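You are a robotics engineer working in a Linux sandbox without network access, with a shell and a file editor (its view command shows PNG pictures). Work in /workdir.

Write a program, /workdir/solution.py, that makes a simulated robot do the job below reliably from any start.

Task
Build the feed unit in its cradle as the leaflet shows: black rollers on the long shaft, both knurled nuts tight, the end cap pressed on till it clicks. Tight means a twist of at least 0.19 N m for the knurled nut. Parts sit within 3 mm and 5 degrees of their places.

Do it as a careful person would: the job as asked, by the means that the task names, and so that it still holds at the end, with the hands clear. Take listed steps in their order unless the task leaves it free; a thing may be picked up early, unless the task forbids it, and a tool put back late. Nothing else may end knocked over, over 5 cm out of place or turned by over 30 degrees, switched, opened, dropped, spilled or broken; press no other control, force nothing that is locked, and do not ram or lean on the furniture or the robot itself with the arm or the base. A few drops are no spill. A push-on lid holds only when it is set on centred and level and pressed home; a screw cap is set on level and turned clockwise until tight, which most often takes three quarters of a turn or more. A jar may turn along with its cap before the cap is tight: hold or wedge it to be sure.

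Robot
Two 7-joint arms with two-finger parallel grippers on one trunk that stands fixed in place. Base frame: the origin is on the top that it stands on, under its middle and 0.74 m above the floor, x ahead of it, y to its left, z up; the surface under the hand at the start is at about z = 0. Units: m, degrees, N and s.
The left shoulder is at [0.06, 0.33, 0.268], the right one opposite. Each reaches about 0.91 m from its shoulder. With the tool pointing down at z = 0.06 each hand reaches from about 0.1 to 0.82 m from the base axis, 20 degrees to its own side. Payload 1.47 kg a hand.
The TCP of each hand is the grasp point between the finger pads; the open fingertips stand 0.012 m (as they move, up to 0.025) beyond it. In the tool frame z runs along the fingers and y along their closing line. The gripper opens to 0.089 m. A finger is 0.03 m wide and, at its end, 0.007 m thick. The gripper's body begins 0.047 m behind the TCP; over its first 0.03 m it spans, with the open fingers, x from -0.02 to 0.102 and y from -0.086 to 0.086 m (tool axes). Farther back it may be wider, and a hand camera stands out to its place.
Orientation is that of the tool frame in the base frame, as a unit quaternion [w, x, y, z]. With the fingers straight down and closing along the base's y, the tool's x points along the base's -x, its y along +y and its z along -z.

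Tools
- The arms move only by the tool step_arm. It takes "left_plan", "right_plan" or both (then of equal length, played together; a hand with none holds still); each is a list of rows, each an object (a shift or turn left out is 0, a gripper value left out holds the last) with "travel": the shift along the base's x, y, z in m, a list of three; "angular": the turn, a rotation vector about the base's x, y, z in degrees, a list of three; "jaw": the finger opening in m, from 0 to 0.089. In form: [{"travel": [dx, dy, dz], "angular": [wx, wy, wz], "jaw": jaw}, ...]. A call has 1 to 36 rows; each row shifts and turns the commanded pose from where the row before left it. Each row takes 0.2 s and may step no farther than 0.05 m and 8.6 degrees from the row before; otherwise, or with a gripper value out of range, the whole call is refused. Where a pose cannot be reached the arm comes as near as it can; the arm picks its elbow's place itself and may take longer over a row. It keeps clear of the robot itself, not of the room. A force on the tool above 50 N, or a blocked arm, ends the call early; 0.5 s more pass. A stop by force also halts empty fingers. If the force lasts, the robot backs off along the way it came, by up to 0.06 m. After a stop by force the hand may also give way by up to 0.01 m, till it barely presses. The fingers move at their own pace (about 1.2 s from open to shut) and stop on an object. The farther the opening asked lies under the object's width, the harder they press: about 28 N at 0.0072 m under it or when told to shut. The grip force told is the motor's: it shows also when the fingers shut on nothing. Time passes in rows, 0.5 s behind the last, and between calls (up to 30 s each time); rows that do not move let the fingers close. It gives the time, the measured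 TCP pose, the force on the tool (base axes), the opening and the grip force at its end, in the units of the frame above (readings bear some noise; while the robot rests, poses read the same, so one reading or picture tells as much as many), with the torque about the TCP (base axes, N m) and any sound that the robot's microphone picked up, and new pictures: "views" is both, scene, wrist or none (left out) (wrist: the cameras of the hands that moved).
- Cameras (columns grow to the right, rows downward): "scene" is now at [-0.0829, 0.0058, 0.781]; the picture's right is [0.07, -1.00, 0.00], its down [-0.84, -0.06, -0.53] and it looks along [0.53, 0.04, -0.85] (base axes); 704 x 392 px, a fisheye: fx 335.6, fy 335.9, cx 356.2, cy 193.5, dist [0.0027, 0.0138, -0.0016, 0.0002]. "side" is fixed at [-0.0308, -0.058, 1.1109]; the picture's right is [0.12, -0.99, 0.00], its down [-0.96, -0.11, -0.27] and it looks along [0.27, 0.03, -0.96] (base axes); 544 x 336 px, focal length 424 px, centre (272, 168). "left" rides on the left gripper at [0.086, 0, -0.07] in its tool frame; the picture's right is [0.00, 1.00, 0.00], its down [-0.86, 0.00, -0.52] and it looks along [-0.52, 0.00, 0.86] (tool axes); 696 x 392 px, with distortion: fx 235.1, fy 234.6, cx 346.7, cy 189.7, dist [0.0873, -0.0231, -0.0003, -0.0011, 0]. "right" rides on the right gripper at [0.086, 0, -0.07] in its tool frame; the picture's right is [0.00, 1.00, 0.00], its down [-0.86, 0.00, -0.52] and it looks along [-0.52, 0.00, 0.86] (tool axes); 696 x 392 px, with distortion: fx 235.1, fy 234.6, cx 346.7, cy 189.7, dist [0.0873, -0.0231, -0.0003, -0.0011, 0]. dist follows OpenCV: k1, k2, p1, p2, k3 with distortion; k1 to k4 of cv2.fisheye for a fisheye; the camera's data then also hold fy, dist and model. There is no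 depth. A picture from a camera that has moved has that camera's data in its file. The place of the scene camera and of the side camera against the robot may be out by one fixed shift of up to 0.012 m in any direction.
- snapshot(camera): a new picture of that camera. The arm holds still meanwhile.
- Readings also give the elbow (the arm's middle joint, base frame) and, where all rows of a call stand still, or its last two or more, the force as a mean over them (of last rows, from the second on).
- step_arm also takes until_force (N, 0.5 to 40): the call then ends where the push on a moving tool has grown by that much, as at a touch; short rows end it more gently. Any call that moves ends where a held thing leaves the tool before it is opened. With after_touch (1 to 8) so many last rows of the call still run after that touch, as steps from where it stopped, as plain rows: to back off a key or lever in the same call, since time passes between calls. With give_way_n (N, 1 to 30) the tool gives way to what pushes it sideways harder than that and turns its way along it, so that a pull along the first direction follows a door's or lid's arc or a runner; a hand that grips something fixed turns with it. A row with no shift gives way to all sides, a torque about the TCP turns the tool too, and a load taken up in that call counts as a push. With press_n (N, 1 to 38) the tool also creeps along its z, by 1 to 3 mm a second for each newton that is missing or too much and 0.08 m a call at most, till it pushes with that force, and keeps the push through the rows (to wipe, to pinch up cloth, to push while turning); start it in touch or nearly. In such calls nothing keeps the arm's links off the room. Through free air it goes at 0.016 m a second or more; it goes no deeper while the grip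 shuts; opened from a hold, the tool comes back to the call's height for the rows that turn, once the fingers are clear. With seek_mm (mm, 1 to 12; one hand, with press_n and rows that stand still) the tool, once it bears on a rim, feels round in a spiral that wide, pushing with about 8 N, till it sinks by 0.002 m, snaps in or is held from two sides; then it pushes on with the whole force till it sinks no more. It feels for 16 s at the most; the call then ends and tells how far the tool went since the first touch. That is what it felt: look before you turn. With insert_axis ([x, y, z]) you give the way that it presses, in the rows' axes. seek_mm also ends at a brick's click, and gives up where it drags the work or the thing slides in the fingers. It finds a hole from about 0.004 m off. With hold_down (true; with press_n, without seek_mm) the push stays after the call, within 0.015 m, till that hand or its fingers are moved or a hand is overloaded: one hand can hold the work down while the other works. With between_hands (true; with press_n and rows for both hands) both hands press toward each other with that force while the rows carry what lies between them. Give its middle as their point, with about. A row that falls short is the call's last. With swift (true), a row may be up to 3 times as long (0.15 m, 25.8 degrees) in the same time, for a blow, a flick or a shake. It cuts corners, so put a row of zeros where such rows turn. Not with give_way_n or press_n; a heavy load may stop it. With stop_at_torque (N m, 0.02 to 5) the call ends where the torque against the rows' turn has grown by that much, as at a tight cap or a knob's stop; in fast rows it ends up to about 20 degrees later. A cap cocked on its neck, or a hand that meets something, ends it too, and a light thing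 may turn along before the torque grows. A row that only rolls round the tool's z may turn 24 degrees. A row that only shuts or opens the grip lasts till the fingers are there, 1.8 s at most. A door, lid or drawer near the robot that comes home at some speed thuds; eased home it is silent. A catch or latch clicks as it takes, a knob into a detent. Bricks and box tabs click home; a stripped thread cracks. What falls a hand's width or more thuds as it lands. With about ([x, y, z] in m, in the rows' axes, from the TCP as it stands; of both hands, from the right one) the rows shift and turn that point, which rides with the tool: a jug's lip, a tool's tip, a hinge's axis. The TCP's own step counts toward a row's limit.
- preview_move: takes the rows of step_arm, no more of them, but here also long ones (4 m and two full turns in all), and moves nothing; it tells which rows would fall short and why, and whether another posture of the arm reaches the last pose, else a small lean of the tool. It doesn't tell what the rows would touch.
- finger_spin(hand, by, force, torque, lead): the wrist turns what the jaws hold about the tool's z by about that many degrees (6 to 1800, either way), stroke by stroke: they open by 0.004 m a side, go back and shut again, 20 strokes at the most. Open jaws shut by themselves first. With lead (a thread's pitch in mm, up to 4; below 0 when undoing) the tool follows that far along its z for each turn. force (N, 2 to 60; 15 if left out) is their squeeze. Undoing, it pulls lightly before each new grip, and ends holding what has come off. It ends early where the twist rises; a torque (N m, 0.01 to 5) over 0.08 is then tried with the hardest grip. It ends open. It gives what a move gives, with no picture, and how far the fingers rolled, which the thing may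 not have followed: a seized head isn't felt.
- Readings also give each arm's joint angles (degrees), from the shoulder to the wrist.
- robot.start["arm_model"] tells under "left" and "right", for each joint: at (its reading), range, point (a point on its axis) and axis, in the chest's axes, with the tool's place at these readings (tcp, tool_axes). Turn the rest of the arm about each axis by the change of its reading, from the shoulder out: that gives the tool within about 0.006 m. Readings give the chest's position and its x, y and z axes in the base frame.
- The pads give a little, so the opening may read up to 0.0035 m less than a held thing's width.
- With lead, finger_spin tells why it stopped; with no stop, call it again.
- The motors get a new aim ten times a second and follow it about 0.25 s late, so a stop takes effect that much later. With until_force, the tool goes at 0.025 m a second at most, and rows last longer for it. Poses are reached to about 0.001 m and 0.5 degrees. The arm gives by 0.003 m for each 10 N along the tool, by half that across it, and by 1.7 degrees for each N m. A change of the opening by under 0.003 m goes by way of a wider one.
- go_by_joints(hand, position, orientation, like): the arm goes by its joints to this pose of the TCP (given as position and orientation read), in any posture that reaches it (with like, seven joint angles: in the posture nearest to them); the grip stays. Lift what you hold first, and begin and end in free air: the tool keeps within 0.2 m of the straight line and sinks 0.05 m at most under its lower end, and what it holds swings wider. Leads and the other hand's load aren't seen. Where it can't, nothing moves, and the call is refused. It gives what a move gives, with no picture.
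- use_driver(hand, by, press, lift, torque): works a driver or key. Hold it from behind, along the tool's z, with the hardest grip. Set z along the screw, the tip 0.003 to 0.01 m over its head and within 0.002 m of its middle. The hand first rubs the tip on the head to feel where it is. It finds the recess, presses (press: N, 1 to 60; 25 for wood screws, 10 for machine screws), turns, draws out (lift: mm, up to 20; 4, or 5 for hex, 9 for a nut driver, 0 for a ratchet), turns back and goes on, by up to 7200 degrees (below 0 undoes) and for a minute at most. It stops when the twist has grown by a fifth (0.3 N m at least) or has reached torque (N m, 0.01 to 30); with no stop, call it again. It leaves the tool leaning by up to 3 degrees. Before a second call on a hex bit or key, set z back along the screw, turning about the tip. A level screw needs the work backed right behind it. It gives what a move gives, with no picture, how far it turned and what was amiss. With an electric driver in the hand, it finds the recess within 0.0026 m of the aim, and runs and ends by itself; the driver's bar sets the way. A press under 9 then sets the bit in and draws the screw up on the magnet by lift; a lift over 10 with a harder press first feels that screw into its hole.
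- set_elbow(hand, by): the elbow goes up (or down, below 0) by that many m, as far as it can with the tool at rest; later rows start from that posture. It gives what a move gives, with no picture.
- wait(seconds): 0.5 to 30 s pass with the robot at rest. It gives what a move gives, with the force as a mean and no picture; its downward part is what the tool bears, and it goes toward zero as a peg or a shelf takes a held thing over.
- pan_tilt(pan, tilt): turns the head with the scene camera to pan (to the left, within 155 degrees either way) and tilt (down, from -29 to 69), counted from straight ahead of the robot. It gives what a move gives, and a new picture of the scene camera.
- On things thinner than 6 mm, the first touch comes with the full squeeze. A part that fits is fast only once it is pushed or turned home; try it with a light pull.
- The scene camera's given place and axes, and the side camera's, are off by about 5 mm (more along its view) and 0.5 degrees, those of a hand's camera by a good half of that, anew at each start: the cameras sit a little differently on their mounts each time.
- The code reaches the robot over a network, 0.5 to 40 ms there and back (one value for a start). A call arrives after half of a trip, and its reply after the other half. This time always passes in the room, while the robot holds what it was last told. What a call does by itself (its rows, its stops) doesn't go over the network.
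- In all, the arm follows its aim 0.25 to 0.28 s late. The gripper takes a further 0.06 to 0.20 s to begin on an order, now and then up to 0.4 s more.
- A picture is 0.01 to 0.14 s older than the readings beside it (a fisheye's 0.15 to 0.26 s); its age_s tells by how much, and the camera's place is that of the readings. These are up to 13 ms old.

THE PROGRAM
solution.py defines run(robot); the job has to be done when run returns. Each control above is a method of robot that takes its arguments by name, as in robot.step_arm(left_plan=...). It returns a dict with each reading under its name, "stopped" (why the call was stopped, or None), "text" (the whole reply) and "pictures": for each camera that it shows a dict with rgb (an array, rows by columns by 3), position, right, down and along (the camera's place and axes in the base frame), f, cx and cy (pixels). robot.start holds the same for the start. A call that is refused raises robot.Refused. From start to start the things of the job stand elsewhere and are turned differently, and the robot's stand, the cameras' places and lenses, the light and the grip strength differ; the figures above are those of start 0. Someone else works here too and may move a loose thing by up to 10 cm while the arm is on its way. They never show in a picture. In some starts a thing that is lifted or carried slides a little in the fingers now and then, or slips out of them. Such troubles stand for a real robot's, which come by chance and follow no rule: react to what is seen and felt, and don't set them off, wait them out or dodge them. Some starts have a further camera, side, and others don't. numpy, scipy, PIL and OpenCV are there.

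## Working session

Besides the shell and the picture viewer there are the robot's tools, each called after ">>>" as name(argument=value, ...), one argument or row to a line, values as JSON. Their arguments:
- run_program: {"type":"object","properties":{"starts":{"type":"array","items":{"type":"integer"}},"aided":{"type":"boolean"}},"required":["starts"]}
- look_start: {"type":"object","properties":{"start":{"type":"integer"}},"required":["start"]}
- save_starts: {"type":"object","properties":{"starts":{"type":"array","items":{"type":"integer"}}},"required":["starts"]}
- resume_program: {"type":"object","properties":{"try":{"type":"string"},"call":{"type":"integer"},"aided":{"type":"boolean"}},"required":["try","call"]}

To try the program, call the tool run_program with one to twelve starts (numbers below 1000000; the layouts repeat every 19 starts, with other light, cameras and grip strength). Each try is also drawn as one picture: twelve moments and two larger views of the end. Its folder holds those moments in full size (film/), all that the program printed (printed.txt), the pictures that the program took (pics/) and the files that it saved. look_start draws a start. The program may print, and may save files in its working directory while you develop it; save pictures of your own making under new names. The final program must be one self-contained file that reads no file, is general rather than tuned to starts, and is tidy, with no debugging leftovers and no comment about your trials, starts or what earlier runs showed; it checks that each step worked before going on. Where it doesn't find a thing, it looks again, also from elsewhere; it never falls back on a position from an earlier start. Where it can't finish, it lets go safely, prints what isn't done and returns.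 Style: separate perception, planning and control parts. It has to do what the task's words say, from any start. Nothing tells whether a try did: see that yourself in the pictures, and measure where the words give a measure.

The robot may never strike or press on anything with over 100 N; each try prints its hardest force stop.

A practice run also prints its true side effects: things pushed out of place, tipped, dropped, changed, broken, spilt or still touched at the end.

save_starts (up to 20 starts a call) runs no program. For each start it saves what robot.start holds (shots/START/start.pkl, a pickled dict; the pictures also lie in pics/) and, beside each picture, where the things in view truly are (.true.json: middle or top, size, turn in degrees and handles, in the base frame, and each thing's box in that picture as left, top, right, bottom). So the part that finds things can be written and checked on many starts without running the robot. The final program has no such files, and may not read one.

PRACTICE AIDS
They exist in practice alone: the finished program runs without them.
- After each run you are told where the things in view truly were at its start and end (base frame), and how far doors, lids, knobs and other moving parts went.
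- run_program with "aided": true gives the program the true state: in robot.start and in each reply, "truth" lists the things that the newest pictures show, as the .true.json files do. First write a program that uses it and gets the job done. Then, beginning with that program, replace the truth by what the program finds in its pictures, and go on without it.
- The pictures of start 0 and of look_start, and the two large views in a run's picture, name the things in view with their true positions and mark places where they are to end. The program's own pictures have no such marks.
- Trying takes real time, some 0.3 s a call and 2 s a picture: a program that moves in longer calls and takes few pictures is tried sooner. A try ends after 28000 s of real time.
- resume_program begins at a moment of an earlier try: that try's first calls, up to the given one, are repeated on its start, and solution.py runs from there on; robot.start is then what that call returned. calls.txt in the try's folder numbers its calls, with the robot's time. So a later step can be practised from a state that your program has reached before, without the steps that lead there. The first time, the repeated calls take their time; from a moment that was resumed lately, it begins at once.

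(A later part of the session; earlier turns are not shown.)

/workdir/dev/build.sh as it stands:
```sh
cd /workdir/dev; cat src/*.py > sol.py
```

>>> run_program(
  starts=[58,59,61,68,70,71,74,79,81,82,91,94],
  aided=true,
)

```text
start 58: the program ran to its end; ended at 466 s after 296 calls; force stops 0; side effects: none; picture: runs/025_start58/film.png
truly, at the start (base frame, m): lower frame middle [0.44, 0.033, 0.054], turned 92.0 degrees; top plate middle [0.386, -0.282, 0.005], turned 80.0 degrees; flanged bush middle [0.429, 0.173, 0.009], turned 161.0 degrees; flanged bush middle [0.064, 0.087, 0.009], turned 61.0 degrees; flanged bush middle [0.214, 0.304, 0.009], turned 59.0 degrees; flanged bush middle [0.211, 0.17, 0.009], turned 57.0 degrees; long drive shaft middle [0.392, 0.274, 0.068], turned -90.0 degrees; short idler shaft middle [0.392, 0.226, 0.056], turned -90.0 degrees; spacer sleeve middle [0.259, -0.135, 0.006], turned 136.0 degrees; rubber roller middle [0.246, -0.191, 0.01], turned 85.0 degrees; rubber roller middle [0.56, -0.311, 0.01], turned -14.0 degrees; nylon roller middle [0.452, -0.12, 0.01], turned -43.0 degrees; nylon roller middle [0.273, -0.305, 0.01], turned 80.0 degrees; belt pulley middle [0.204, -0.128, 0.007], turned -4.0 degrees; knurled nut middle [0.101, 0.148, 0.007], turned 37.0 degrees; knurled nut middle [0.368, 0.132, 0.007], turned -54.0 degrees
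truly, at the end (base frame, m): lower frame middle [0.322, -0.025, 0.062], turned 90.0 degrees; top plate middle [0.386, -0.282, 0.005], turned 80.0 degrees; flanged bush middle [0.429, 0.173, 0.009], turned 161.0 degrees; flanged bush middle [0.183, 0.096, 0.009], turned 62.0 degrees; flanged bush middle [0.142, 0.074, 0.009], turned -11.0 degrees; flanged bush middle [0.204, 0.016, 0.009], turned 36.0 degrees; long drive shaft middle [0.392, 0.274, 0.068], turned -90.0 degrees; short idler shaft middle [0.392, 0.226, 0.056], turned -90.0 degrees; spacer sleeve middle [0.259, -0.135, 0.006], turned 136.0 degrees; rubber roller middle [0.246, -0.191, 0.01], turned 85.0 degrees; spacer sleeve middle [0.229, 0.069, 0.006], turned -28.0 degrees; rubber roller middle [0.56, -0.311, 0.01], turned -14.0 degrees; spacer sleeve middle [0.483, -0.305, 0.006], turned -92.0 degrees; nylon roller middle [0.452, -0.12, 0.01], turned -43.0 degrees; spacer sleeve middle [0.206, -0.045, 0.006], turned -110.0 degrees; nylon roller middle [0.321, -0.245, 0.01], turned 70.0 degrees

start 59: the program ran to its end; ended at 208 s after 143 calls; force stops 0; side effects: none; picture: runs/025_start59/film.png
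truly, at the start (base frame, m): lower frame middle [0.482, 0.076, 0.054], turned -96.0 degrees; top plate middle [0.48, -0.122, 0.005], turned -109.0 degrees; flanged bush middle [0.181, 0.087, 0.009], turned 83.0 degrees; flanged bush middle [0.583, 0.234, 0.009], turned 147.0 degrees; flanged bush middle [0.246, 0.068, 0.009], turned 102.0 degrees; flanged bush middle [0.422, 0.014, 0.009], turned 56.0 degrees; long drive shaft middle [0.392, 0.274, 0.068], turned -90.0 degrees; short idler shaft middle [0.392, 0.226, 0.056], turned -90.0 degrees; rubber roller middle [0.383, 0.089, 0.01], turned 157.0 degrees; spacer sleeve middle [0.344, -0.342, 0.006], turned -26.0 degrees; rubber roller middle [0.231, -0.048, 0.01], turned 179.0 degrees; spacer sleeve middle [0.327, -0.257, 0.006], turned 88.0 degrees; nylon roller middle [0.349, -0.164, 0.01], turned 146.0 degrees; spacer sleeve middle [0.475, -0.249, 0.006], turned -95.0 degrees; nylon roller middle [0.392, -0.055, 0.01], turned -141.0 degrees; belt pulley middle [0.546, -0.288, 0.007], turned 21.0 degrees
truly, at the end (base frame, m): lower frame middle [0.322, -0.025, 0.062], turned -90.0 degrees; top plate middle [0.48, -0.122, 0.005], turned -109.0 degrees; flanged bush middle [0.181, 0.087, 0.009], turned 83.0 degrees; flanged bush middle [0.583, 0.234, 0.009], turned 147.0 degrees; flanged bush middle [0.246, 0.068, 0.009], turned 102.0 degrees; flanged bush middle [0.422, 0.014, 0.009], turned 56.0 degrees; long drive shaft middle [0.392, 0.274, 0.068], turned -90.0 degrees; short idler shaft middle [0.392, 0.226, 0.056], turned -90.0 degrees; spacer sleeve middle [0.22, 0.006, 0.006], turned -92.0 degrees; rubber roller middle [0.383, 0.089, 0.01], turned 157.0 degrees; spacer sleeve middle [0.344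, -0.342, 0.006], turned -26.0 degrees; rubber roller middle [0.231, -0.048, 0.01], turned 179.0 degrees; spacer sleeve middle [0.327, -0.257, 0.006], turned 88.0 degrees; nylon roller middle [0.349, -0.164, 0.01], turned 146.0 degrees; spacer sleeve middle [0.475, -0.249, 0.006], turned -95.0 degrees; nylon roller middle [0.392, -0.055, 0.01], turned -141.0 degrees

start 61: the program ran to its end; ended at 399 s after 261 calls; force stops 0; side effects: none; picture: runs/025_start61/film.png
truly, at the start (base frame, m): lower frame middle [0.449, 0.068, 0.054], turned -87.0 degrees; top plate middle [0.463, -0.134, 0.005], turned -89.0 degrees; flanged bush middle [0.121, -0.022, 0.009], turned -171.0 degrees; flanged bush middle [0.263, -0.192, 0.009], turned 89.0 degrees; flanged bush middle [0.151, 0.244, 0.009], turned 9.0 degrees; flanged bush middle [0.246, 0.247, 0.009], turned 59.0 degrees; long drive shaft middle [0.392, 0.274, 0.068], turned -90.0 degrees; short idler shaft middle [0.392, 0.226, 0.056], turned -90.0 degrees; spacer sleeve middle [0.442, -0.28, 0.006], turned 159.0 degrees; rubber roller middle [0.393, -0.264, 0.01], turned 171.0 degrees; spacer sleeve middle [0.188, -0.213, 0.006], turned 115.0 degrees; rubber roller middle [0.143, -0.09, 0.01], turned -163.0 degrees; spacer sleeve middle [0.422, -0.323, 0.006], turned 40.0 degrees; nylon roller middle [0.301, -0.303, 0.01], turned -174.0 degrees; spacer sleeve middle [0.229, -0.128, 0.006], turned 75.0 degrees; nylon roller middle [0.181, -0.163, 0.01], turned -34.0 degrees
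truly, at the end (base frame, m): lower frame middle [0.322, -0.025, 0.062], turned -90.0 degrees; top plate middle [0.463, -0.134, 0.005], turned -89.0 degrees; flanged bush middle [0.121, -0.022, 0.009], turned -171.0 degrees; flanged bush middle [0.263, -0.192, 0.009], turned 89.0 degrees; flanged bush middle [0.182, 0.096, 0.009], turned -12.0 degrees; flanged bush middle [0.306, 0.237, 0.009], turned 58.0 degrees; long drive shaft middle [0.392, 0.274, 0.068], turned -90.0 degrees; short idler shaft middle [0.392, 0.226, 0.056], turned -90.0 degrees; spacer sleeve middle [0.442, -0.28, 0.006], turned 159.0 degrees; rubber roller middle [0.393, -0.264, 0.01], turned 171.0 degrees; spacer sleeve middle [0.341, -0.205, 0.006], turned 95.0 degrees; rubber roller middle [0.143, -0.09, 0.01], turned -163.0 degrees; spacer sleeve middle [0.422, -0.323, 0.006], turned 40.0 degrees; nylon roller middle [0.301, -0.303, 0.01], turned -174.0 degrees; spacer sleeve middle [0.229, -0.128, 0.006], turned 75.0 degrees; nylon roller middle [0.202, -0.066, 0.01], turned -23.0 degrees

start 68: the program ran to its end; ended at 279 s after 180 calls; force stops 0; side effects: none; picture: runs/025_start68/film.png
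truly, at the start (base frame, m): lower frame middle [0.456, 0.225, 0.054], turned -101.0 degrees; top plate middle [0.455, -0.048, 0.005], turned 96.0 degrees; flanged bush middle [0.21, 0.201, 0.009], turned -5.0 degrees; flanged bush middle [0.397, 0.115, 0.009], turned -32.0 degrees; flanged bush middle [0.183, -0.005, 0.009], turned -165.0 degrees; flanged bush middle [0.303, 0.27, 0.009], turned -92.0 degrees; long drive shaft middle [0.392, 0.274, 0.068], turned -90.0 degrees; short idler shaft middle [0.392, 0.226, 0.056], turned -90.0 degrees; spacer sleeve middle [0.226, 0.046, 0.006], turned -131.0 degrees; rubber roller middle [0.294, -0.275, 0.01], turned 179.0 degrees; spacer sleeve middle [0.346, 0.123, 0.006], turned 57.0 degrees; rubber roller middle [0.193, -0.133, 0.01], turned -5.0 degrees; spacer sleeve middle [0.243, -0.201, 0.006], turned -125.0 degrees; nylon roller middle [0.355, -0.162, 0.01], turned -55.0 degrees; spacer sleeve middle [0.268, 0.011, 0.006], turned 149.0 degrees; nylon roller middle [0.248, -0.087, 0.01], turned 12.0 degrees
truly, at the end (base frame, m): lower frame middle [0.322, -0.024, 0.066], turned -90.0 degrees; top plate middle [0.455, -0.048, 0.005], turned 96.0 degrees; flanged bush middle [0.244, -0.004, 0.009], turned 35.0 degrees; flanged bush middle [0.397, 0.115, 0.009], turned -32.0 degrees; flanged bush middle [0.183, -0.005, 0.009], turned -165.0 degrees; flanged bush middle [0.303, 0.27, 0.009], turned -92.0 degrees; long drive shaft middle [0.392, 0.274, 0.068], turned -90.0 degrees; short idler shaft middle [0.392, 0.226, 0.056], turned -90.0 degrees; spacer sleeve middle [0.226, 0.046, 0.006], turned -131.0 degrees; rubber roller middle [0.294, -0.275, 0.01], turned 179.0 degrees; spacer sleeve middle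 [0.346, 0.123, 0.006], turned 57.0 degrees; rubber roller middle [0.193, -0.133, 0.01], turned -5.0 degrees; spacer sleeve middle [0.284, -0.184, 0.006], turned -125.0 degrees; nylon roller middle [0.355, -0.162, 0.01], turned -55.0 degrees; spacer sleeve middle [0.202, 0.094, 0.006], turned 139.0 degrees; nylon roller middle [0.248, -0.087, 0.01], turned 12.0 degrees

start 70: the program ran to its end; ended at 563 s after 379 calls; force stops 0; side effects: none; picture: runs/025_start70/film.png
truly, at the start (base frame, m): lower frame middle [0.462, 0.078, 0.054], turned -78.0 degrees; top plate middle [0.46, -0.114, 0.005], turned 71.0 degrees; flanged bush middle [0.43, 0.318, 0.009], turned 4.0 degrees; flanged bush middle [0.075, 0.158, 0.009], turned 8.0 degrees; flanged bush middle [0.23, -0.135, 0.009], turned 157.0 degrees; flanged bush middle [0.371, 0.065, 0.009], turned 157.0 degrees; long drive shaft middle [0.392, 0.274, 0.068], turned -90.0 degrees; short idler shaft middle [0.392, 0.226, 0.056], turned -90.0 degrees; rubber roller middle [0.422, -0.306, 0.01], turned -136.0 degrees; spacer sleeve middle [0.126, -0.171, 0.006], turned 123.0 degrees; rubber roller middle [0.236, -0.261, 0.01], turned 147.0 degrees; nylon roller middle [0.236, -0.033, 0.01], turned -64.0 degrees; spacer sleeve middle [0.179, -0.172, 0.006], turned 140.0 degrees; nylon roller middle [0.413, -0.241, 0.01], turned 57.0 degrees; belt pulley middle [0.114, -0.016, 0.007], turned -143.0 degrees; knurled nut middle [0.355, 0.118, 0.007], turned 85.0 degrees
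truly, at the end (base frame, m): lower frame middle [0.322, -0.025, 0.062], turned -90.0 degrees; top plate middle [0.46, -0.114, 0.005], turned 71.0 degrees; flanged bush middle [0.43, 0.318, 0.009], turned 4.0 degrees; flanged bush middle [0.182, -0.066, 0.009], turned 18.0 degrees; flanged bush middle [0.23, -0.135, 0.009], turned 157.0 degrees; flanged bush middle [0.371, 0.065, 0.009], turned 157.0 degrees; long drive shaft middle [0.392, 0.274, 0.068], turned -90.0 degrees; short idler shaft middle [0.392, 0.226, 0.056], turned -90.0 degrees; spacer sleeve middle [0.164, 0.025, 0.006], turned 178.0 degrees; rubber roller middle [0.422, -0.306, 0.01], turned -136.0 degrees; spacer sleeve middle [0.362, -0.184, 0.006], turned 94.0 degrees; rubber roller middle [0.322, -0.266, 0.01], turned 126.0 degrees; spacer sleeve middle [0.172, -0.011, 0.006], turned -164.0 degrees; nylon roller middle [0.236, -0.033, 0.01], turned -64.0 degrees; spacer sleeve middle [0.203, -0.103, 0.006], turned 179.0 degrees; nylon roller middle [0.413, -0.241, 0.01], turned 57.0 degrees

start 71: the program ran to its end; ended at 417 s after 262 calls; force stops 0; side effects: none; picture: runs/025_start71/film.png
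truly, at the start (base frame, m): lower frame middle [0.475, 0.194, 0.054], turned 101.0 degrees; top plate middle [0.374, -0.153, 0.005], turned 31.0 degrees; flanged bush middle [0.109, 0.172, 0.009], turned 153.0 degrees; flanged bush middle [0.342, 0.103, 0.009], turned -83.0 degrees; flanged bush middle [0.218, -0.026, 0.009], turned -80.0 degrees; flanged bush middle [0.537, 0.255, 0.009], turned -85.0 degrees; long drive shaft middle [0.392, 0.274, 0.068], turned -90.0 degrees; short idler shaft middle [0.392, 0.226, 0.056], turned -90.0 degrees; spacer sleeve middle [0.497, -0.249, 0.006], turned 139.0 degrees; rubber roller middle [0.167, -0.214, 0.01], turned -176.0 degrees; spacer sleeve middle [0.477, -0.189, 0.006], turned -128.0 degrees; rubber roller middle [0.165, 0.006, 0.01], turned -129.0 degrees; spacer sleeve middle [0.256, -0.241, 0.006], turned 22.0 degrees; nylon roller middle [0.386, -0.249, 0.01], turned 94.0 degrees; spacer sleeve middle [0.575, -0.317, 0.006], turned 26.0 degrees; nylon roller middle [0.462, 0.05, 0.01], turned -23.0 degrees
truly, at the end (base frame, m): lower frame middle [0.384, -0.02, 0.058], turned 90.0 degrees; top plate middle [0.374, -0.153, 0.005], turned 31.0 degrees; flanged bush middle [0.142, 0.075, 0.009], turned 163.0 degrees; flanged bush middle [0.342, 0.103, 0.009], turned -83.0 degrees; flanged bush middle [0.218, -0.026, 0.009], turned -80.0 degrees; flanged bush middle [0.537, 0.255, 0.009], turned -85.0 degrees; long drive shaft middle [0.392, 0.274, 0.068], turned -90.0 degrees; short idler shaft middle [0.392, 0.226, 0.056], turned -90.0 degrees; spacer sleeve middle [0.497, -0.249, 0.006], turned 139.0 degrees; rubber roller middle [0.223, -0.127, 0.01], turned -176.0 degrees; spacer sleeve middle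 [0.477, -0.189, 0.006], turned -128.0 degrees; rubber roller middle [0.165, 0.006, 0.01], turned -129.0 degrees; spacer sleeve middle [0.322, -0.305, 0.006], turned 3.0 degrees; nylon roller middle [0.386, -0.249, 0.01], turned 94.0 degrees; spacer sleeve middle [0.575, -0.317, 0.006], turned 26.0 degrees; nylon roller middle [0.462, 0.05, 0.01], turned -23.0 degrees

start 74: the program ran to its end; ended at 282 s after 188 calls; force stops 0; side effects: none; picture: runs/025_start74/film.png
truly, at the start (base frame, m): lower frame middle [0.472, 0.07, 0.054], turned -91.0 degrees; top plate middle [0.451, -0.112, 0.005], turned -92.0 degrees; flanged bush middle [0.378, 0.14, 0.009], turned -79.0 degrees; flanged bush middle [0.158, -0.047, 0.009], turned 95.0 degrees; flanged bush middle [0.405, 0.094, 0.009], turned 91.0 degrees; flanged bush middle [0.341, -0.204, 0.009], turned -132.0 degrees; long drive shaft middle [0.392, 0.274, 0.068], turned -90.0 degrees; short idler shaft middle [0.392, 0.226, 0.056], turned -90.0 degrees; spacer sleeve middle [0.233, -0.02, 0.006], turned 46.0 degrees; rubber roller middle [0.317, -0.26, 0.01], turned -174.0 degrees; spacer sleeve middle [0.269, -0.315, 0.006], turned 81.0 degrees; rubber roller middle [0.204, -0.247, 0.01], turned 102.0 degrees; spacer sleeve middle [0.194, -0.164, 0.006], turned 102.0 degrees; nylon roller middle [0.255, -0.165, 0.01], turned -132.0 degrees; spacer sleeve middle [0.476, -0.236, 0.006], turned -96.0 degrees; nylon roller middle [0.216, -0.09, 0.01], turned 86.0 degrees
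truly, at the end (base frame, m): lower frame middle [0.322, -0.025, 0.062], turned -90.0 degrees; top plate middle [0.451, -0.112, 0.005], turned -92.0 degrees; flanged bush middle [0.378, 0.14, 0.009], turned -79.0 degrees; flanged bush middle [0.158, -0.047, 0.009], turned 95.0 degrees; flanged bush middle [0.405, 0.094, 0.009], turned 91.0 degrees; flanged bush middle [0.341, -0.204, 0.009], turned -132.0 degrees; long drive shaft middle [0.392, 0.274, 0.068], turned -90.0 degrees; short idler shaft middle [0.392, 0.226, 0.056], turned -90.0 degrees; spacer sleeve middle [0.233, -0.02, 0.006], turned 46.0 degrees; rubber roller middle [0.317, -0.26, 0.01], turned -174.0 degrees; spacer sleeve middle [0.383, -0.247, 0.006], turned 90.0 degrees; rubber roller middle [0.462, -0.304, 0.01], turned 72.0 degrees; spacer sleeve middle [0.203, 0.057, 0.006], turned 134.0 degrees; nylon roller middle [0.255, -0.165, 0.01], turned -132.0 degrees; spacer sleeve middle [0.476, -0.236, 0.006], turned -96.0 degrees; nylon roller middle [0.216, -0.09, 0.01], turned 86.0 degrees

start 79: the program ran to its end; ended at 291 s after 177 calls; force stops 0; side effects: none; picture: runs/025_start79/film.png
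truly, at the start (base frame, m): lower frame middle [0.193, -0.342, 0.054], turned -78.0 degrees; top plate middle [0.399, -0.496, 0.005], turned 173.0 degrees; flanged bush middle [0.435, -0.327, 0.009], turned -124.0 degrees; flanged bush middle [0.305, -0.04, 0.009], turned -13.0 degrees; flanged bush middle [0.447, -0.232, 0.009], turned -114.0 degrees; flanged bush middle [0.443, -0.171, 0.009], turned 63.0 degrees; long drive shaft middle [0.392, -0.026, 0.068], turned -90.0 degrees; short idler shaft middle [0.392, -0.074, 0.056], turned -90.0 degrees; spacer sleeve middle [0.252, -0.581, 0.006], turned 40.0 degrees; rubber roller middle [0.162, -0.507, 0.01], turned -157.0 degrees; spacer sleeve middle [0.257, -0.249, 0.006], turned -99.0 degrees; rubber roller middle [0.27, -0.528, 0.01], turned 110.0 degrees; spacer sleeve middle [0.135, -0.615, 0.006], turned -127.0 degrees; nylon roller middle [0.466, -0.598, 0.01], turned -3.0 degrees; spacer sleeve middle [0.473, -0.423, 0.006], turned -145.0 degrees; nylon roller middle [0.407, -0.417, 0.01], turned 105.0 degrees
truly, at the end (base frame, m): lower frame middle [0.322, -0.325, 0.062], turned 90.0 degrees; top plate middle [0.399, -0.496, 0.005], turned 173.0 degrees; flanged bush middle [0.435, -0.327, 0.009], turned -124.0 degrees; flanged bush middle [0.305, -0.04, 0.009], turned -13.0 degrees; flanged bush middle [0.447, -0.232, 0.009], turned -114.0 degrees; flanged bush middle [0.443, -0.171, 0.009], turned 63.0 degrees; long drive shaft middle [0.392, -0.026, 0.068], turned -90.0 degrees; short idler shaft middle [0.392, -0.074, 0.056], turned -90.0 degrees; spacer sleeve middle [0.252, -0.581, 0.006], turned 40.0 degrees; rubber roller middle [0.183, -0.566, 0.01], turned -157.0 degrees; spacer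 sleeve middle [0.244, -0.045, 0.006], turned -69.0 degrees; rubber roller middle [0.27, -0.528, 0.01], turned 110.0 degrees; spacer sleeve middle [0.135, -0.615, 0.006], turned -127.0 degrees; nylon roller middle [0.466, -0.598, 0.01], turned -3.0 degrees; spacer sleeve middle [0.473, -0.423, 0.006], turned -145.0 degrees; nylon roller middle [0.407, -0.417, 0.01], turned 105.0 degrees

start 81: the program ran to its end; ended at 400 s after 255 calls; force stops 0; side effects: none; picture: runs/025_start81/film.png
truly, at the start (base frame, m): lower frame middle [0.464, -0.231, 0.054], turned -79.0 degrees; top plate middle [0.475, -0.435, 0.005], turned -84.0 degrees; flanged bush middle [0.414, -0.432, 0.009], turned -39.0 degrees; flanged bush middle [0.185, -0.367, 0.009], turned 49.0 degrees; flanged bush middle [0.357, -0.12, 0.009], turned -135.0 degrees; flanged bush middle [0.397, -0.324, 0.009], turned -42.0 degrees; long drive shaft middle [0.392, -0.026, 0.068], turned -90.0 degrees; short idler shaft middle [0.392, -0.074, 0.056], turned -90.0 degrees; spacer sleeve middle [0.343, -0.19, 0.006], turned 2.0 degrees; rubber roller middle [0.421, -0.607, 0.01], turned -29.0 degrees; spacer sleeve middle [0.245, -0.668, 0.006], turned 145.0 degrees; rubber roller middle [0.147, -0.467, 0.01], turned 110.0 degrees; spacer sleeve middle [0.225, -0.354, 0.006], turned 5.0 degrees; nylon roller middle [0.384, -0.553, 0.01], turned 9.0 degrees; spacer sleeve middle [0.197, -0.435, 0.006], turned -134.0 degrees; nylon roller middle [0.283, -0.473, 0.01], turned 138.0 degrees
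truly, at the end (base frame, m): lower frame middle [0.322, -0.325, 0.062], turned -90.0 degrees; top plate middle [0.475, -0.435, 0.005], turned -84.0 degrees; flanged bush middle [0.414, -0.432, 0.009], turned -39.0 degrees; flanged bush middle [0.202, -0.045, 0.009], turned 129.0 degrees; flanged bush middle [0.357, -0.12, 0.009], turned -135.0 degrees; flanged bush middle [0.397, -0.324, 0.009], turned -42.0 degrees; long drive shaft middle [0.392, -0.026, 0.068], turned -90.0 degrees; short idler shaft middle [0.392, -0.074, 0.056], turned -90.0 degrees; spacer sleeve middle [0.343, -0.19, 0.006], turned 2.0 degrees; rubber roller middle [0.421, -0.607, 0.01], turned -29.0 degrees; spacer sleeve middle [0.245, -0.668, 0.006], turned 145.0 degrees; rubber roller middle [0.181, -0.564, 0.01], turned 109.0 degrees; spacer sleeve middle [0.323, -0.606, 0.006], turned -35.0 degrees; nylon roller middle [0.384, -0.553, 0.01], turned 9.0 degrees; spacer sleeve middle [0.263, -0.563, 0.006], turned -145.0 degrees; nylon roller middle [0.283, -0.473, 0.01], turned 138.0 degrees

start 82: the program ran to its end; ended at 249 s after 168 calls; force stops 0; side effects: none; picture: runs/025_start82/film.png
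truly, at the start (base frame, m): lower frame middle [0.119, -0.098, 0.054], turned 161.0 degrees; top plate middle [0.425, -0.313, 0.005], turned -116.0 degrees; flanged bush middle [0.341, 0.053, 0.009], turned 14.0 degrees; flanged bush middle [0.331, 0.134, 0.009], turned 118.0 degrees; flanged bush middle [0.234, -0.145, 0.009], turned -8.0 degrees; flanged bush middle [0.148, 0.111, 0.009], turned 92.0 degrees; long drive shaft middle [0.392, 0.174, 0.068], turned -90.0 degrees; short idler shaft middle [0.392, 0.126, 0.056], turned -90.0 degrees; spacer sleeve middle [0.407, -0.195, 0.006], turned -59.0 degrees; rubber roller middle [0.449, -0.068, 0.01], turned 12.0 degrees; spacer sleeve middle [0.511, -0.413, 0.006], turned -84.0 degrees; rubber roller middle [0.417, -0.143, 0.01], turned -122.0 degrees; spacer sleeve middle [0.137, -0.214, 0.006], turned -91.0 degrees; nylon roller middle [0.436, -0.012, 0.01], turned 43.0 degrees; spacer sleeve middle [0.361, -0.418, 0.006], turned -56.0 degrees; nylon roller middle [0.212, -0.327, 0.01], turned 61.0 degrees
truly, at the end (base frame, m): lower frame middle [0.322, -0.125, 0.062], turned 90.0 degrees; top plate middle [0.425, -0.313, 0.005], turned -116.0 degrees; flanged bush middle [0.341, 0.053, 0.009], turned 14.0 degrees; flanged bush middle [0.331, 0.134, 0.009], turned 118.0 degrees; flanged bush middle [0.234, -0.145, 0.009], turned -8.0 degrees; flanged bush middle [0.148, 0.111, 0.009], turned 92.0 degrees; long drive shaft middle [0.392, 0.174, 0.068], turned -90.0 degrees; short idler shaft middle [0.392, 0.126, 0.056], turned -90.0 degrees; spacer sleeve middle [0.407, -0.195, 0.006], turned -59.0 degrees; rubber roller middle [0.449, -0.068, 0.01], turned 12.0 degrees; spacer sleeve middle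 [0.511, -0.413, 0.006], turned -84.0 degrees; rubber roller middle [0.417, -0.143, 0.01], turned -122.0 degrees; spacer sleeve middle [0.322, -0.305, 0.006], turned -150.0 degrees; nylon roller middle [0.436, -0.012, 0.01], turned 43.0 degrees; spacer sleeve middle [0.361, -0.418, 0.006], turned -56.0 degrees; nylon roller middle [0.322, -0.264, 0.01], turned 31.0 degrees

start 91: the program ran to its end; ended at 355 s after 232 calls; force stops 0; side effects: none; picture: runs/025_start91/film.png
truly, at the start (base frame, m): lower frame middle [0.412, 0.154, 0.054], turned -108.0 degrees; top plate middle [0.402, -0.324, 0.005], turned -91.0 degrees; flanged bush middle [0.199, 0.019, 0.009], turned 18.0 degrees; flanged bush middle [0.122, 0.014, 0.009], turned 68.0 degrees; flanged bush middle [0.298, 0.288, 0.009], turned 126.0 degrees; flanged bush middle [0.378, 0.024, 0.009], turned 167.0 degrees; long drive shaft middle [0.342, 0.224, 0.068], turned -90.0 degrees; short idler shaft middle [0.342, 0.176, 0.056], turned -90.0 degrees; spacer sleeve middle [0.036, -0.217, 0.006], turned -45.0 degrees; rubber roller middle [0.327, -0.209, 0.01], turned 169.0 degrees; rubber roller middle [0.174, -0.134, 0.01], turned 151.0 degrees; nylon roller middle [0.217, -0.302, 0.01], turned 19.0 degrees; nylon roller middle [0.271, -0.367, 0.01], turned -129.0 degrees; belt pulley middle [0.343, -0.06, 0.007], turned 75.0 degrees; knurled nut middle [0.411, -0.024, 0.007], turned 153.0 degrees; knurled nut middle [0.403, -0.104, 0.007], turned -153.0 degrees
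truly, at the end (base frame, m): lower frame middle [0.271, -0.074, 0.068], turned -93.0 degrees; top plate middle [0.402, -0.324, 0.005], turned -91.0 degrees; flanged bush middle [0.199, 0.019, 0.009], turned 18.0 degrees; flanged bush middle [0.122, 0.014, 0.009], turned 68.0 degrees; flanged bush middle [0.298, 0.288, 0.009], turned 126.0 degrees; flanged bush middle [0.378, 0.024, 0.009], turned 167.0 degrees; long drive shaft middle [0.342, 0.224, 0.068], turned -90.0 degrees; short idler shaft middle [0.342, 0.176, 0.056], turned -90.0 degrees; spacer sleeve middle [0.152, 0.045, 0.006], turned -75.0 degrees; rubber roller middle [0.327, -0.209, 0.01], turned 169.0 degrees; spacer sleeve middle [0.352, -0.054, 0.006], turned 169.0 degrees; rubber roller middle [0.17, -0.096, 0.01], turned 161.0 degrees; spacer sleeve middle [0.352, -0.095, 0.006], turned 100.0 degrees; nylon roller middle [0.33, -0.278, 0.01], turned 19.0 degrees; spacer sleeve middle [0.162, -0.034, 0.006], turned 131.0 degrees; nylon roller middle [0.332, -0.355, 0.01], turned -119.0 degrees

start 94: the program ran to its end; ended at 302 s after 207 calls; force stops 0; side effects: none; picture: runs/025_start94/film.png
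truly, at the start (base frame, m): lower frame middle [0.475, -0.009, 0.054], turned -94.0 degrees; top plate middle [0.468, -0.231, 0.005], turned -80.0 degrees; flanged bush middle [0.231, -0.186, 0.009], turned -81.0 degrees; flanged bush middle [0.418, -0.056, 0.009], turned -127.0 degrees; flanged bush middle [0.148, -0.13, 0.009], turned -23.0 degrees; flanged bush middle [0.362, 0.011, 0.009], turned 56.0 degrees; long drive shaft middle [0.392, 0.174, 0.068], turned -90.0 degrees; short idler shaft middle [0.392, 0.126, 0.056], turned -90.0 degrees; spacer sleeve middle [0.252, -0.316, 0.006], turned 152.0 degrees; rubber roller middle [0.265, -0.416, 0.01], turned -99.0 degrees; spacer sleeve middle [0.363, -0.473, 0.006], turned -68.0 degrees; rubber roller middle [0.389, -0.228, 0.01], turned -62.0 degrees; spacer sleeve middle [0.231, -0.266, 0.006], turned -81.0 degrees; spacer sleeve middle [0.296, -0.464, 0.006], turned 91.0 degrees; nylon roller middle [0.552, -0.42, 0.01], turned -95.0 degrees; belt pulley middle [0.375, -0.309, 0.007], turned 82.0 degrees
truly, at the end (base frame, m): lower frame middle [0.388, -0.068, 0.054], turned -89.0 degrees; top plate middle [0.468, -0.231, 0.005], turned -80.0 degrees; flanged bush middle [0.242, -0.026, 0.009], turned -61.0 degrees; flanged bush middle [0.42, -0.056, 0.009], turned -127.0 degrees; flanged bush middle [0.161, 0.036, 0.009], turned -13.0 degrees; flanged bush middle [0.347, 0.015, 0.009], turned 7.0 degrees; long drive shaft middle [0.392, 0.174, 0.068], turned -90.0 degrees; short idler shaft middle [0.392, 0.126, 0.056], turned -90.0 degrees; spacer sleeve middle [0.322, -0.405, 0.006], turned 132.0 degrees; rubber roller middle [0.421, -0.405, 0.01], turned -89.0 degrees; spacer sleeve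 middle [0.363, -0.473, 0.006], turned -68.0 degrees; rubber roller middle [0.389, -0.228, 0.01], turned -62.0 degrees; spacer sleeve middle [0.321, -0.345, 0.006], turned -122.0 degrees; nylon roller middle [0.222, -0.126, 0.01], turned 110.0 degrees; spacer sleeve middle [0.296, -0.464, 0.006], turned 91.0 degrees; nylon roller middle [0.552, -0.42, 0.01], turned -95.0 degrees
```

```bash
cd /workdir; sh dev/q.sh 025 "CRASH|END" 400; cat dev/h.py; cat dev/mk.sh; cat dev/q.sh
```

```text
58 294 CRASH File "solution.py", line 1975, in build | File "solution.py", line 1684, in build | File "solution.py", line 1701, in do | File "solution.py", line 1829, in fit | File "solution.py", line 1834, in confirm | File "solution.py", line 1646, in sees_in_unit | File "solution.py", line 1982, in seen | AttributeError: 'numpy.float64' object has no attribute 'place'. Did you mean: 'trace'?
58 296 END 0 466.3 real 514 cpu 34
59 140 CRASH File "solution.py", line 1975, in build | File "solution.py", line 1684, in build | File "solution.py", line 1701, in do | File "solution.py", line 1829, in fit | File "solution.py", line 1834, in confirm | File "solution.py", line 1646, in sees_in_unit | File "solution.py", line 1982, in seen | AttributeError: 'numpy.float64' object has no attribute 'place'. Did you mean: 'trace'?
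59 143 END 0 208.1 real 269 cpu 21
61 258 CRASH File "solution.py", line 1975, in build | File "solution.py", line 1684, in build | File "solution.py", line 1701, in do | File "solution.py", line 1829, in fit | File "solution.py", line 1834, in confirm | File "solution.py", line 1646, in sees_in_unit | File "solution.py", line 1982, in seen | AttributeError: 'numpy.float64' object has no attribute 'place'. Did you mean: 'trace'?
61 261 END 0 398.8 real 449 cpu 30
68 177 CRASH File "solution.py", line 1701, in do | File "solution.py", line 1821, in fit | File "solution.py", line 1492, in carry | File "solution.py", line 1454, in play | File "solution.py", line 1975, in build | File "solution.py", line 1684, in build | File "solution.py", line 1708, in do | File "solution.py", line 1722, in recover | File "solution.py", line 1646, in sees_in_unit | File "sol
68 180 END 0 279.4 real 339 cpu 25
70 376 CRASH File "solution.py", line 1975, in build | File "solution.py", line 1684, in build | File "solution.py", line 1701, in do | File "solution.py", line 1829, in fit | File "solution.py", line 1834, in confirm | File "solution.py", line 1646, in sees_in_unit | File "solution.py", line 1982, in seen | AttributeError: 'numpy.float64' object has no attribute 'place'. Did you mean: 'trace'?
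70 379 END 0 563.2 real 610 cpu 43
71 259 CRASH File "solution.py", line 1701, in do | File "solution.py", line 1821, in fit | File "solution.py", line 1492, in carry | File "solution.py", line 1454, in play | File "solution.py", line 1975, in build | File "solution.py", line 1684, in build | File "solution.py", line 1708, in do | File "solution.py", line 1722, in recover | File "solution.py", line 1646, in sees_in_unit | File "sol
71 262 END 0 417.4 real 503 cpu 69
74 185 CRASH File "solution.py", line 1975, in build | File "solution.py", line 1684, in build | File "solution.py", line 1701, in do | File "solution.py", line 1829, in fit | File "solution.py", line 1834, in confirm | File "solution.py", line 1646, in sees_in_unit | File "solution.py", line 1982, in seen | AttributeError: 'numpy.float64' object has no attribute 'place'. Did you mean: 'trace'?
74 188 END 0 282.1 real 364 cpu 23
79 175 CRASH File "solution.py", line 1975, in build | File "solution.py", line 1684, in build | File "solution.py", line 1701, in do | File "solution.py", line 1829, in fit | File "solution.py", line 1834, in confirm | File "solution.py", line 1646, in sees_in_unit | File "solution.py", line 1982, in seen | AttributeError: 'numpy.float64' object has no attribute 'place'. Did you mean: 'trace'?
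79 177 END 0 290.7 real 352 cpu 48
81 253 CRASH File "solution.py", line 1975, in build | File "solution.py", line 1684, in build | File "solution.py", line 1701, in do | File "solution.py", line 1829, in fit | File "solution.py", line 1834, in confirm | File "solution.py", line 1646, in sees_in_unit | File "solution.py", line 1982, in seen | AttributeError: 'numpy.float64' object has no attribute 'place'. Did you mean: 'trace'?
81 255 END 0 399.6 real 441 cpu 27
82 165 CRASH File "solution.py", line 1975, in build | File "solution.py", line 1684, in build | File "solution.py", line 1701, in do | File "solution.py", line 1829, in fit | File "solution.py", line 1834, in confirm | File "solution.py", line 1646, in sees_in_unit | File "solution.py", line 1982, in seen | AttributeError: 'numpy.float64' object has no attribute 'place'. Did you mean: 'trace'?
82 168 END 0 249.0 real 317 cpu 24
91 229 CRASH File "solution.py", line 1701, in do | File "solution.py", line 1821, in fit | File "solution.py", line 1492, in carry | File "solution.py", line 1454, in play | File "solution.py", line 1975, in build | File "solution.py", line 1684, in build | File "solution.py", line 1708, in do | File "solution.py", line 1722, in recover | File "solution.py", line 1646, in sees_in_unit | File "sol
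91 232 END 0 355.4 real 444 cpu 66
94 204 CRASH File "solution.py", line 1701, in do | File "solution.py", line 1821, in fit | File "solution.py", line 1492, in carry | File "solution.py", line 1454, in play | File "solution.py", line 1975, in build | File "solution.py", line 1684, in build | File "solution.py", line 1708, in do | File "solution.py", line 1722, in recover | File "solution.py", line 1646, in sees_in_unit | File "sol
94 207 END 0 301.6 real 385 cpu 24

# ---- dev harness ----
import pickle,time,sys,traceback
np.set_printoptions(precision=2,suppress=True,linewidth=200)
OPT=dict(steps=20,nuts=True,drops={},slides={})
OPT.update(__OPT__)
class Proxy:
    def __init__(s,r): s.r=r; s.start=r.start; s.Refused=r.Refused; s.n=0; s.f=open('trace.txt','w'); s.truth=[]; s.clock=0; s.hook=None; s.joints=[]
    def __getattr__(s,name):
        def call(**kw):
            if s.hook: s.hook(name,kw)
            try: rep=getattr(s.r,name)(**kw)
            except s.Refused as e: print('#',s.n,'REFUSED',name,str(e)[:200],file=s.f); raise
            s.n+=1; s.clock=rep.get('clock',s.clock)
            if name=='snapshot': s.truth=rep.get('truth') or []
            h=kw.get('hand') or ('left' if 'left_plan' in kw else 'right' if 'right_plan' in kw else None)
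            o={k:v for k,v in kw.items() if not k.endswith('plan') and k!='insert_axis'}
            if h and h+'_position' in rep:
                print(s.n,rep['clock'],name[:4],h[0],len(kw.get(h+'_plan',[])),o or '',np.array(rep[h+'_position'])*1000,rep[h+'_wrist_force'],rep[h+'_gripper_width'],str(rep['stopped'] or '').split('): ')[-1][:60],rep.get('heard',''),rep.get('fingers rolled',''),file=s.f,flush=True)
                if 'out of reach' in rep['text']: print('# REACH',np.round(rep[h+'_joint angles']),rep['text'][rep['text'].index('out of reach')+48:].split('\n')[0][:110],file=s.f)
                s.joints.append((s.n,h,rep[h+'_joint angles'],rep[h+'_position'],rep[h+'_orientation'],rep[h+'_elbow'],rep[h+'_wrist_force'],rep[h+'_moment'],rep[h+'_gripper_width']))
            elif name=='preview_move':
                if 'fall short' in rep['text']: print('#',s.n,'PREVIEW',rep['text'][:200],file=s.f)
            elif name!='wait': print(s.n,name,o,file=s.f)
            return rep
        return call
_run=run
def run(robot):
    T0=time.time(); P=Proxy(robot); G=globals(); rec=[]; rng=np.random.default_rng(int(abs(robot.start['pictures']['left']['rgb'].sum())))
    def log(*a): print('#',P.n,*a,file=P.f,flush=True)
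    def T(t): return (t.kind.name,t.place,t.axes,t.score)
    def true_near(t):
        tr=P.truth['things'] if isinstance(P.truth,dict) else P.truth
        c=t.point(up=0.054) if t.kind is FRAME else t.middle
        tr=[x for x in tr if x['name'].split()[-1]==t.kind.name.split()[-1]]
        if not tr: return None
        x=min(tr,key=lambda x:np.linalg.norm(np.array(x['centre'])-c)); return np.round(np.r_[(x['centre']-c)*1000,x.get('tilt',0)],1)
    def wrapf(owner,name,before=None,after=None):
        f=owner[name] if isinstance(owner,dict) else getattr(owner,name)
        static=not isinstance(owner,dict) and isinstance(owner.__dict__[name],staticmethod)
        def g(*a,**k):
            if before: before(*a,**k)
            r=f(*a,**k)
            if after: after(r,*a,**k)
            return r
        owner.__setitem__(name,g) if isinstance(owner,dict) else setattr(owner,name,staticmethod(g) if static else g)
    B=[]
    wrapf(Builder,'build',lambda b:B.append(b))
    _build=Builder.build
    def build(b):
        try: _build(b)
        except (Trouble,Defeat,robot.Refused): raise
        except Exception: log('CRASH',' | '.join(l.strip() for l in traceback.format_exc().splitlines() if 'File' in l and ', in g' not in l or 'Error' in l)[-700:]); raise
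    Builder.build=build
    def seen(r,t,v,*a,**k):
        who=sys._getframe(2).f_code.co_name
        if who=='seen_at_seat': return
        log('SEEN',who,t.kind.name,np.round((r.place-t.place)*1000,1),'%.2f'%r.score,'true',true_near(t))
        rec.append(dict(n=P.n,who=who,thing=T(t),seen=T(r),eye=(v.eye,v.axes),true=true_near(t),step=len(B[0].bench.built),pose=[tuple(a.pose) for a in B[0].arms if not a.parked]))
    for nm in ('seen_close','seen_in_hand','seen_at_seat'):
        if nm in G: wrapf(G,nm,after=seen)
    def exam(r,g,vs,fl):
        log('EXAM',g.kind.name,np.round(g.middle*1000),'%.2f'%g.score,'->',np.round(r.middle*1000),'lean %.0f score %.2f'%(r.lean,r.score),'true',true_near(r))
        rec.append(dict(n=P.n,who='exam',thing=T(g),seen=T(r),views=[(v.n,v.eye,v.axes) for v in vs],true=true_near(r),things=[(t.kind and t.kind.name,t.place,t.axes) for t in B[0].scout.bench.things]))
    wrapf(G,'examine',after=exam)
    def tumb(r,k,vs,*a):
        log('TUMB',k.name,[(np.round(t.middle*1000),round(float(t.score),2)) for t in r[:4]])
        rec.append(dict(n=P.n,who='tumb',kind=k.name,views=[(v.n,v.eye,v.axes,v.earlier and v.earlier.n) for v in vs],truth=sum([v.truth for v in vs],[]),things=[(t.kind and t.kind.name,t.place,t.axes) for t in B[0].scout.bench.things]))
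    wrapf(G,'find_tumbled',after=tumb)
    def looked(v,a): v.n=P.n; v.truth=list(P.truth['things'] if isinstance(P.truth,dict) else P.truth)
    wrapf(Arm,'look',after=looked)
    tilt=lambda p: round(np.degrees(np.arcsin(np.clip(-p.axes[2,0],-1,1))))
    wrapf(Builder,'take',lambda b,p:log('TAKE',len(b.bench.built),p.thing.kind.name,p.arm.name,'fit' if p.fits else 'aside','cost %.1f'%p.cost,np.round(p.thing.place*1000),'lean %.0f'%p.thing.lean,'tilt',tilt(p.start),tilt(p.goal),'roll',round(roll_of(p.start,p.arm.shoulder)),round(roll_of(p.goal,p.arm.shoulder)),'t',P.clock))
    def rel(a):
        b=B[0].bench; st=STEPS[len(b.built)]; return (a.load.place-b.cradle.point(st.along))*1000 if a.held else a.pose.place*1000
    wrapf(Arm,'feel_down',after=lambda r,a,*x:log('DOWN',rel(a),r))
    wrapf(Arm,'stir',after=lambda r,a:log('STIR',rel(a)))
    wrapf(Scout,'survey',after=lambda b,s:log('SURVEY',b.cradle.place*1000,'%.2f'%b.cradle.yaw,len(b.loose),[a.mount*1000 for a in s.arms]))
    wrapf(Scout,'search',lambda s:log('SEARCH',[k.name for k in s.bench.lacking]))
    Trouble.__init__=lambda s,m:(log('TROUBLE',m),Exception.__init__(s,m))[1]
    Defeat.__init__=lambda s,m:(log('DEFEAT',m),Exception.__init__(s,m))[1]
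    def after_fit(r,b,plan,st):
        a=plan.arm; t=b.bench.in_place(st)
        def seat_low(): seen_close(t,a.look(),1.5*MM)
        def seat_high(): seen_close(t,a.look(),1.5*MM)
        seat_low(); a.move(raised(a.pose,0.19)); seat_high()
    if OPT.get('seatlook'): wrapf(Builder,'fit',after=after_fit)
    def do(b,st):
        if len(b.bench.built)>=OPT['steps']: raise Defeat('dev end')
    wrapf(Builder,'do',do)
    only=OPT.get('only',range(20))
    def shrink(b,s):
        STEPS[:]=[STEPS[i] for i in only]; keep=[]
        for p in b.loose: (keep if sum(st.kind is p.kind for st in STEPS)>sum(q.kind is p.kind for q in keep) else b.fixtures).append(p)
        b.loose=keep
    if 'only' in OPT: wrapf(Scout,'survey',after=shrink)
    drops=dict(OPT['drops']) if isinstance(OPT['drops'],dict) else {int(k):1 for k in rng.choice(OPT['among'],OPT['drops'],replace=False)}
    def carry(a,*x):
        i=len(B[0].bench.built)
        if a.held.kind is STEPS[i].kind and rng.random()<drops.pop(only[i],0):
            def hook(name,kw):
                if name!='step_arm': return
                rows=kw[a.name+'_plan']; k=rng.integers(1,len(rows)); P.hook=None; log('DROP',a.held.kind.name,k,len(rows))
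                robot.step_arm(**{a.name+'_plan':rows[:k]+[dict(r,jaw=a.held_width+0.005) for r in rows[k:k+3]]}); P.n+=1
                rows[:]=[{'jaw':0.0}]
            P.hook=hook
    wrapf(Arm,'carry',carry)
    try: _run(P)
    except Exception: log('CRASH',' | '.join(l.strip() for l in traceback.format_exc().splitlines() if 'File' in l and ', in g' not in l or 'Error' in l)[-700:]); print('CRASH')
    pickle.dump(rec,open('rec.pkl','wb')); pickle.dump(P.joints,open('joints.pkl','wb'))
    log('END',len(B[0].bench.built) if B and B[0].bench else None,P.clock,'real',round(time.time()-T0),'cpu',round(time.process_time())); print('\n'*3000)
cd /workdir/dev; sh build.sh; (cat sol.py; sed "s/__OPT__/dict($1)/" h.py) > ../solution.py; python -m pyflakes sol.py 2>/dev/null; python -c "import sol"
grep -E "^# .*(${2:-TROUBLE|CRASH|DEFEAT|END})" /workdir/runs/$1*/trace.txt -H | sed 's/.*runs.0.._start//; s/.trace.txt:#//; s/array//g; s/  */ /g' | cut -c1-${3:-150}
```

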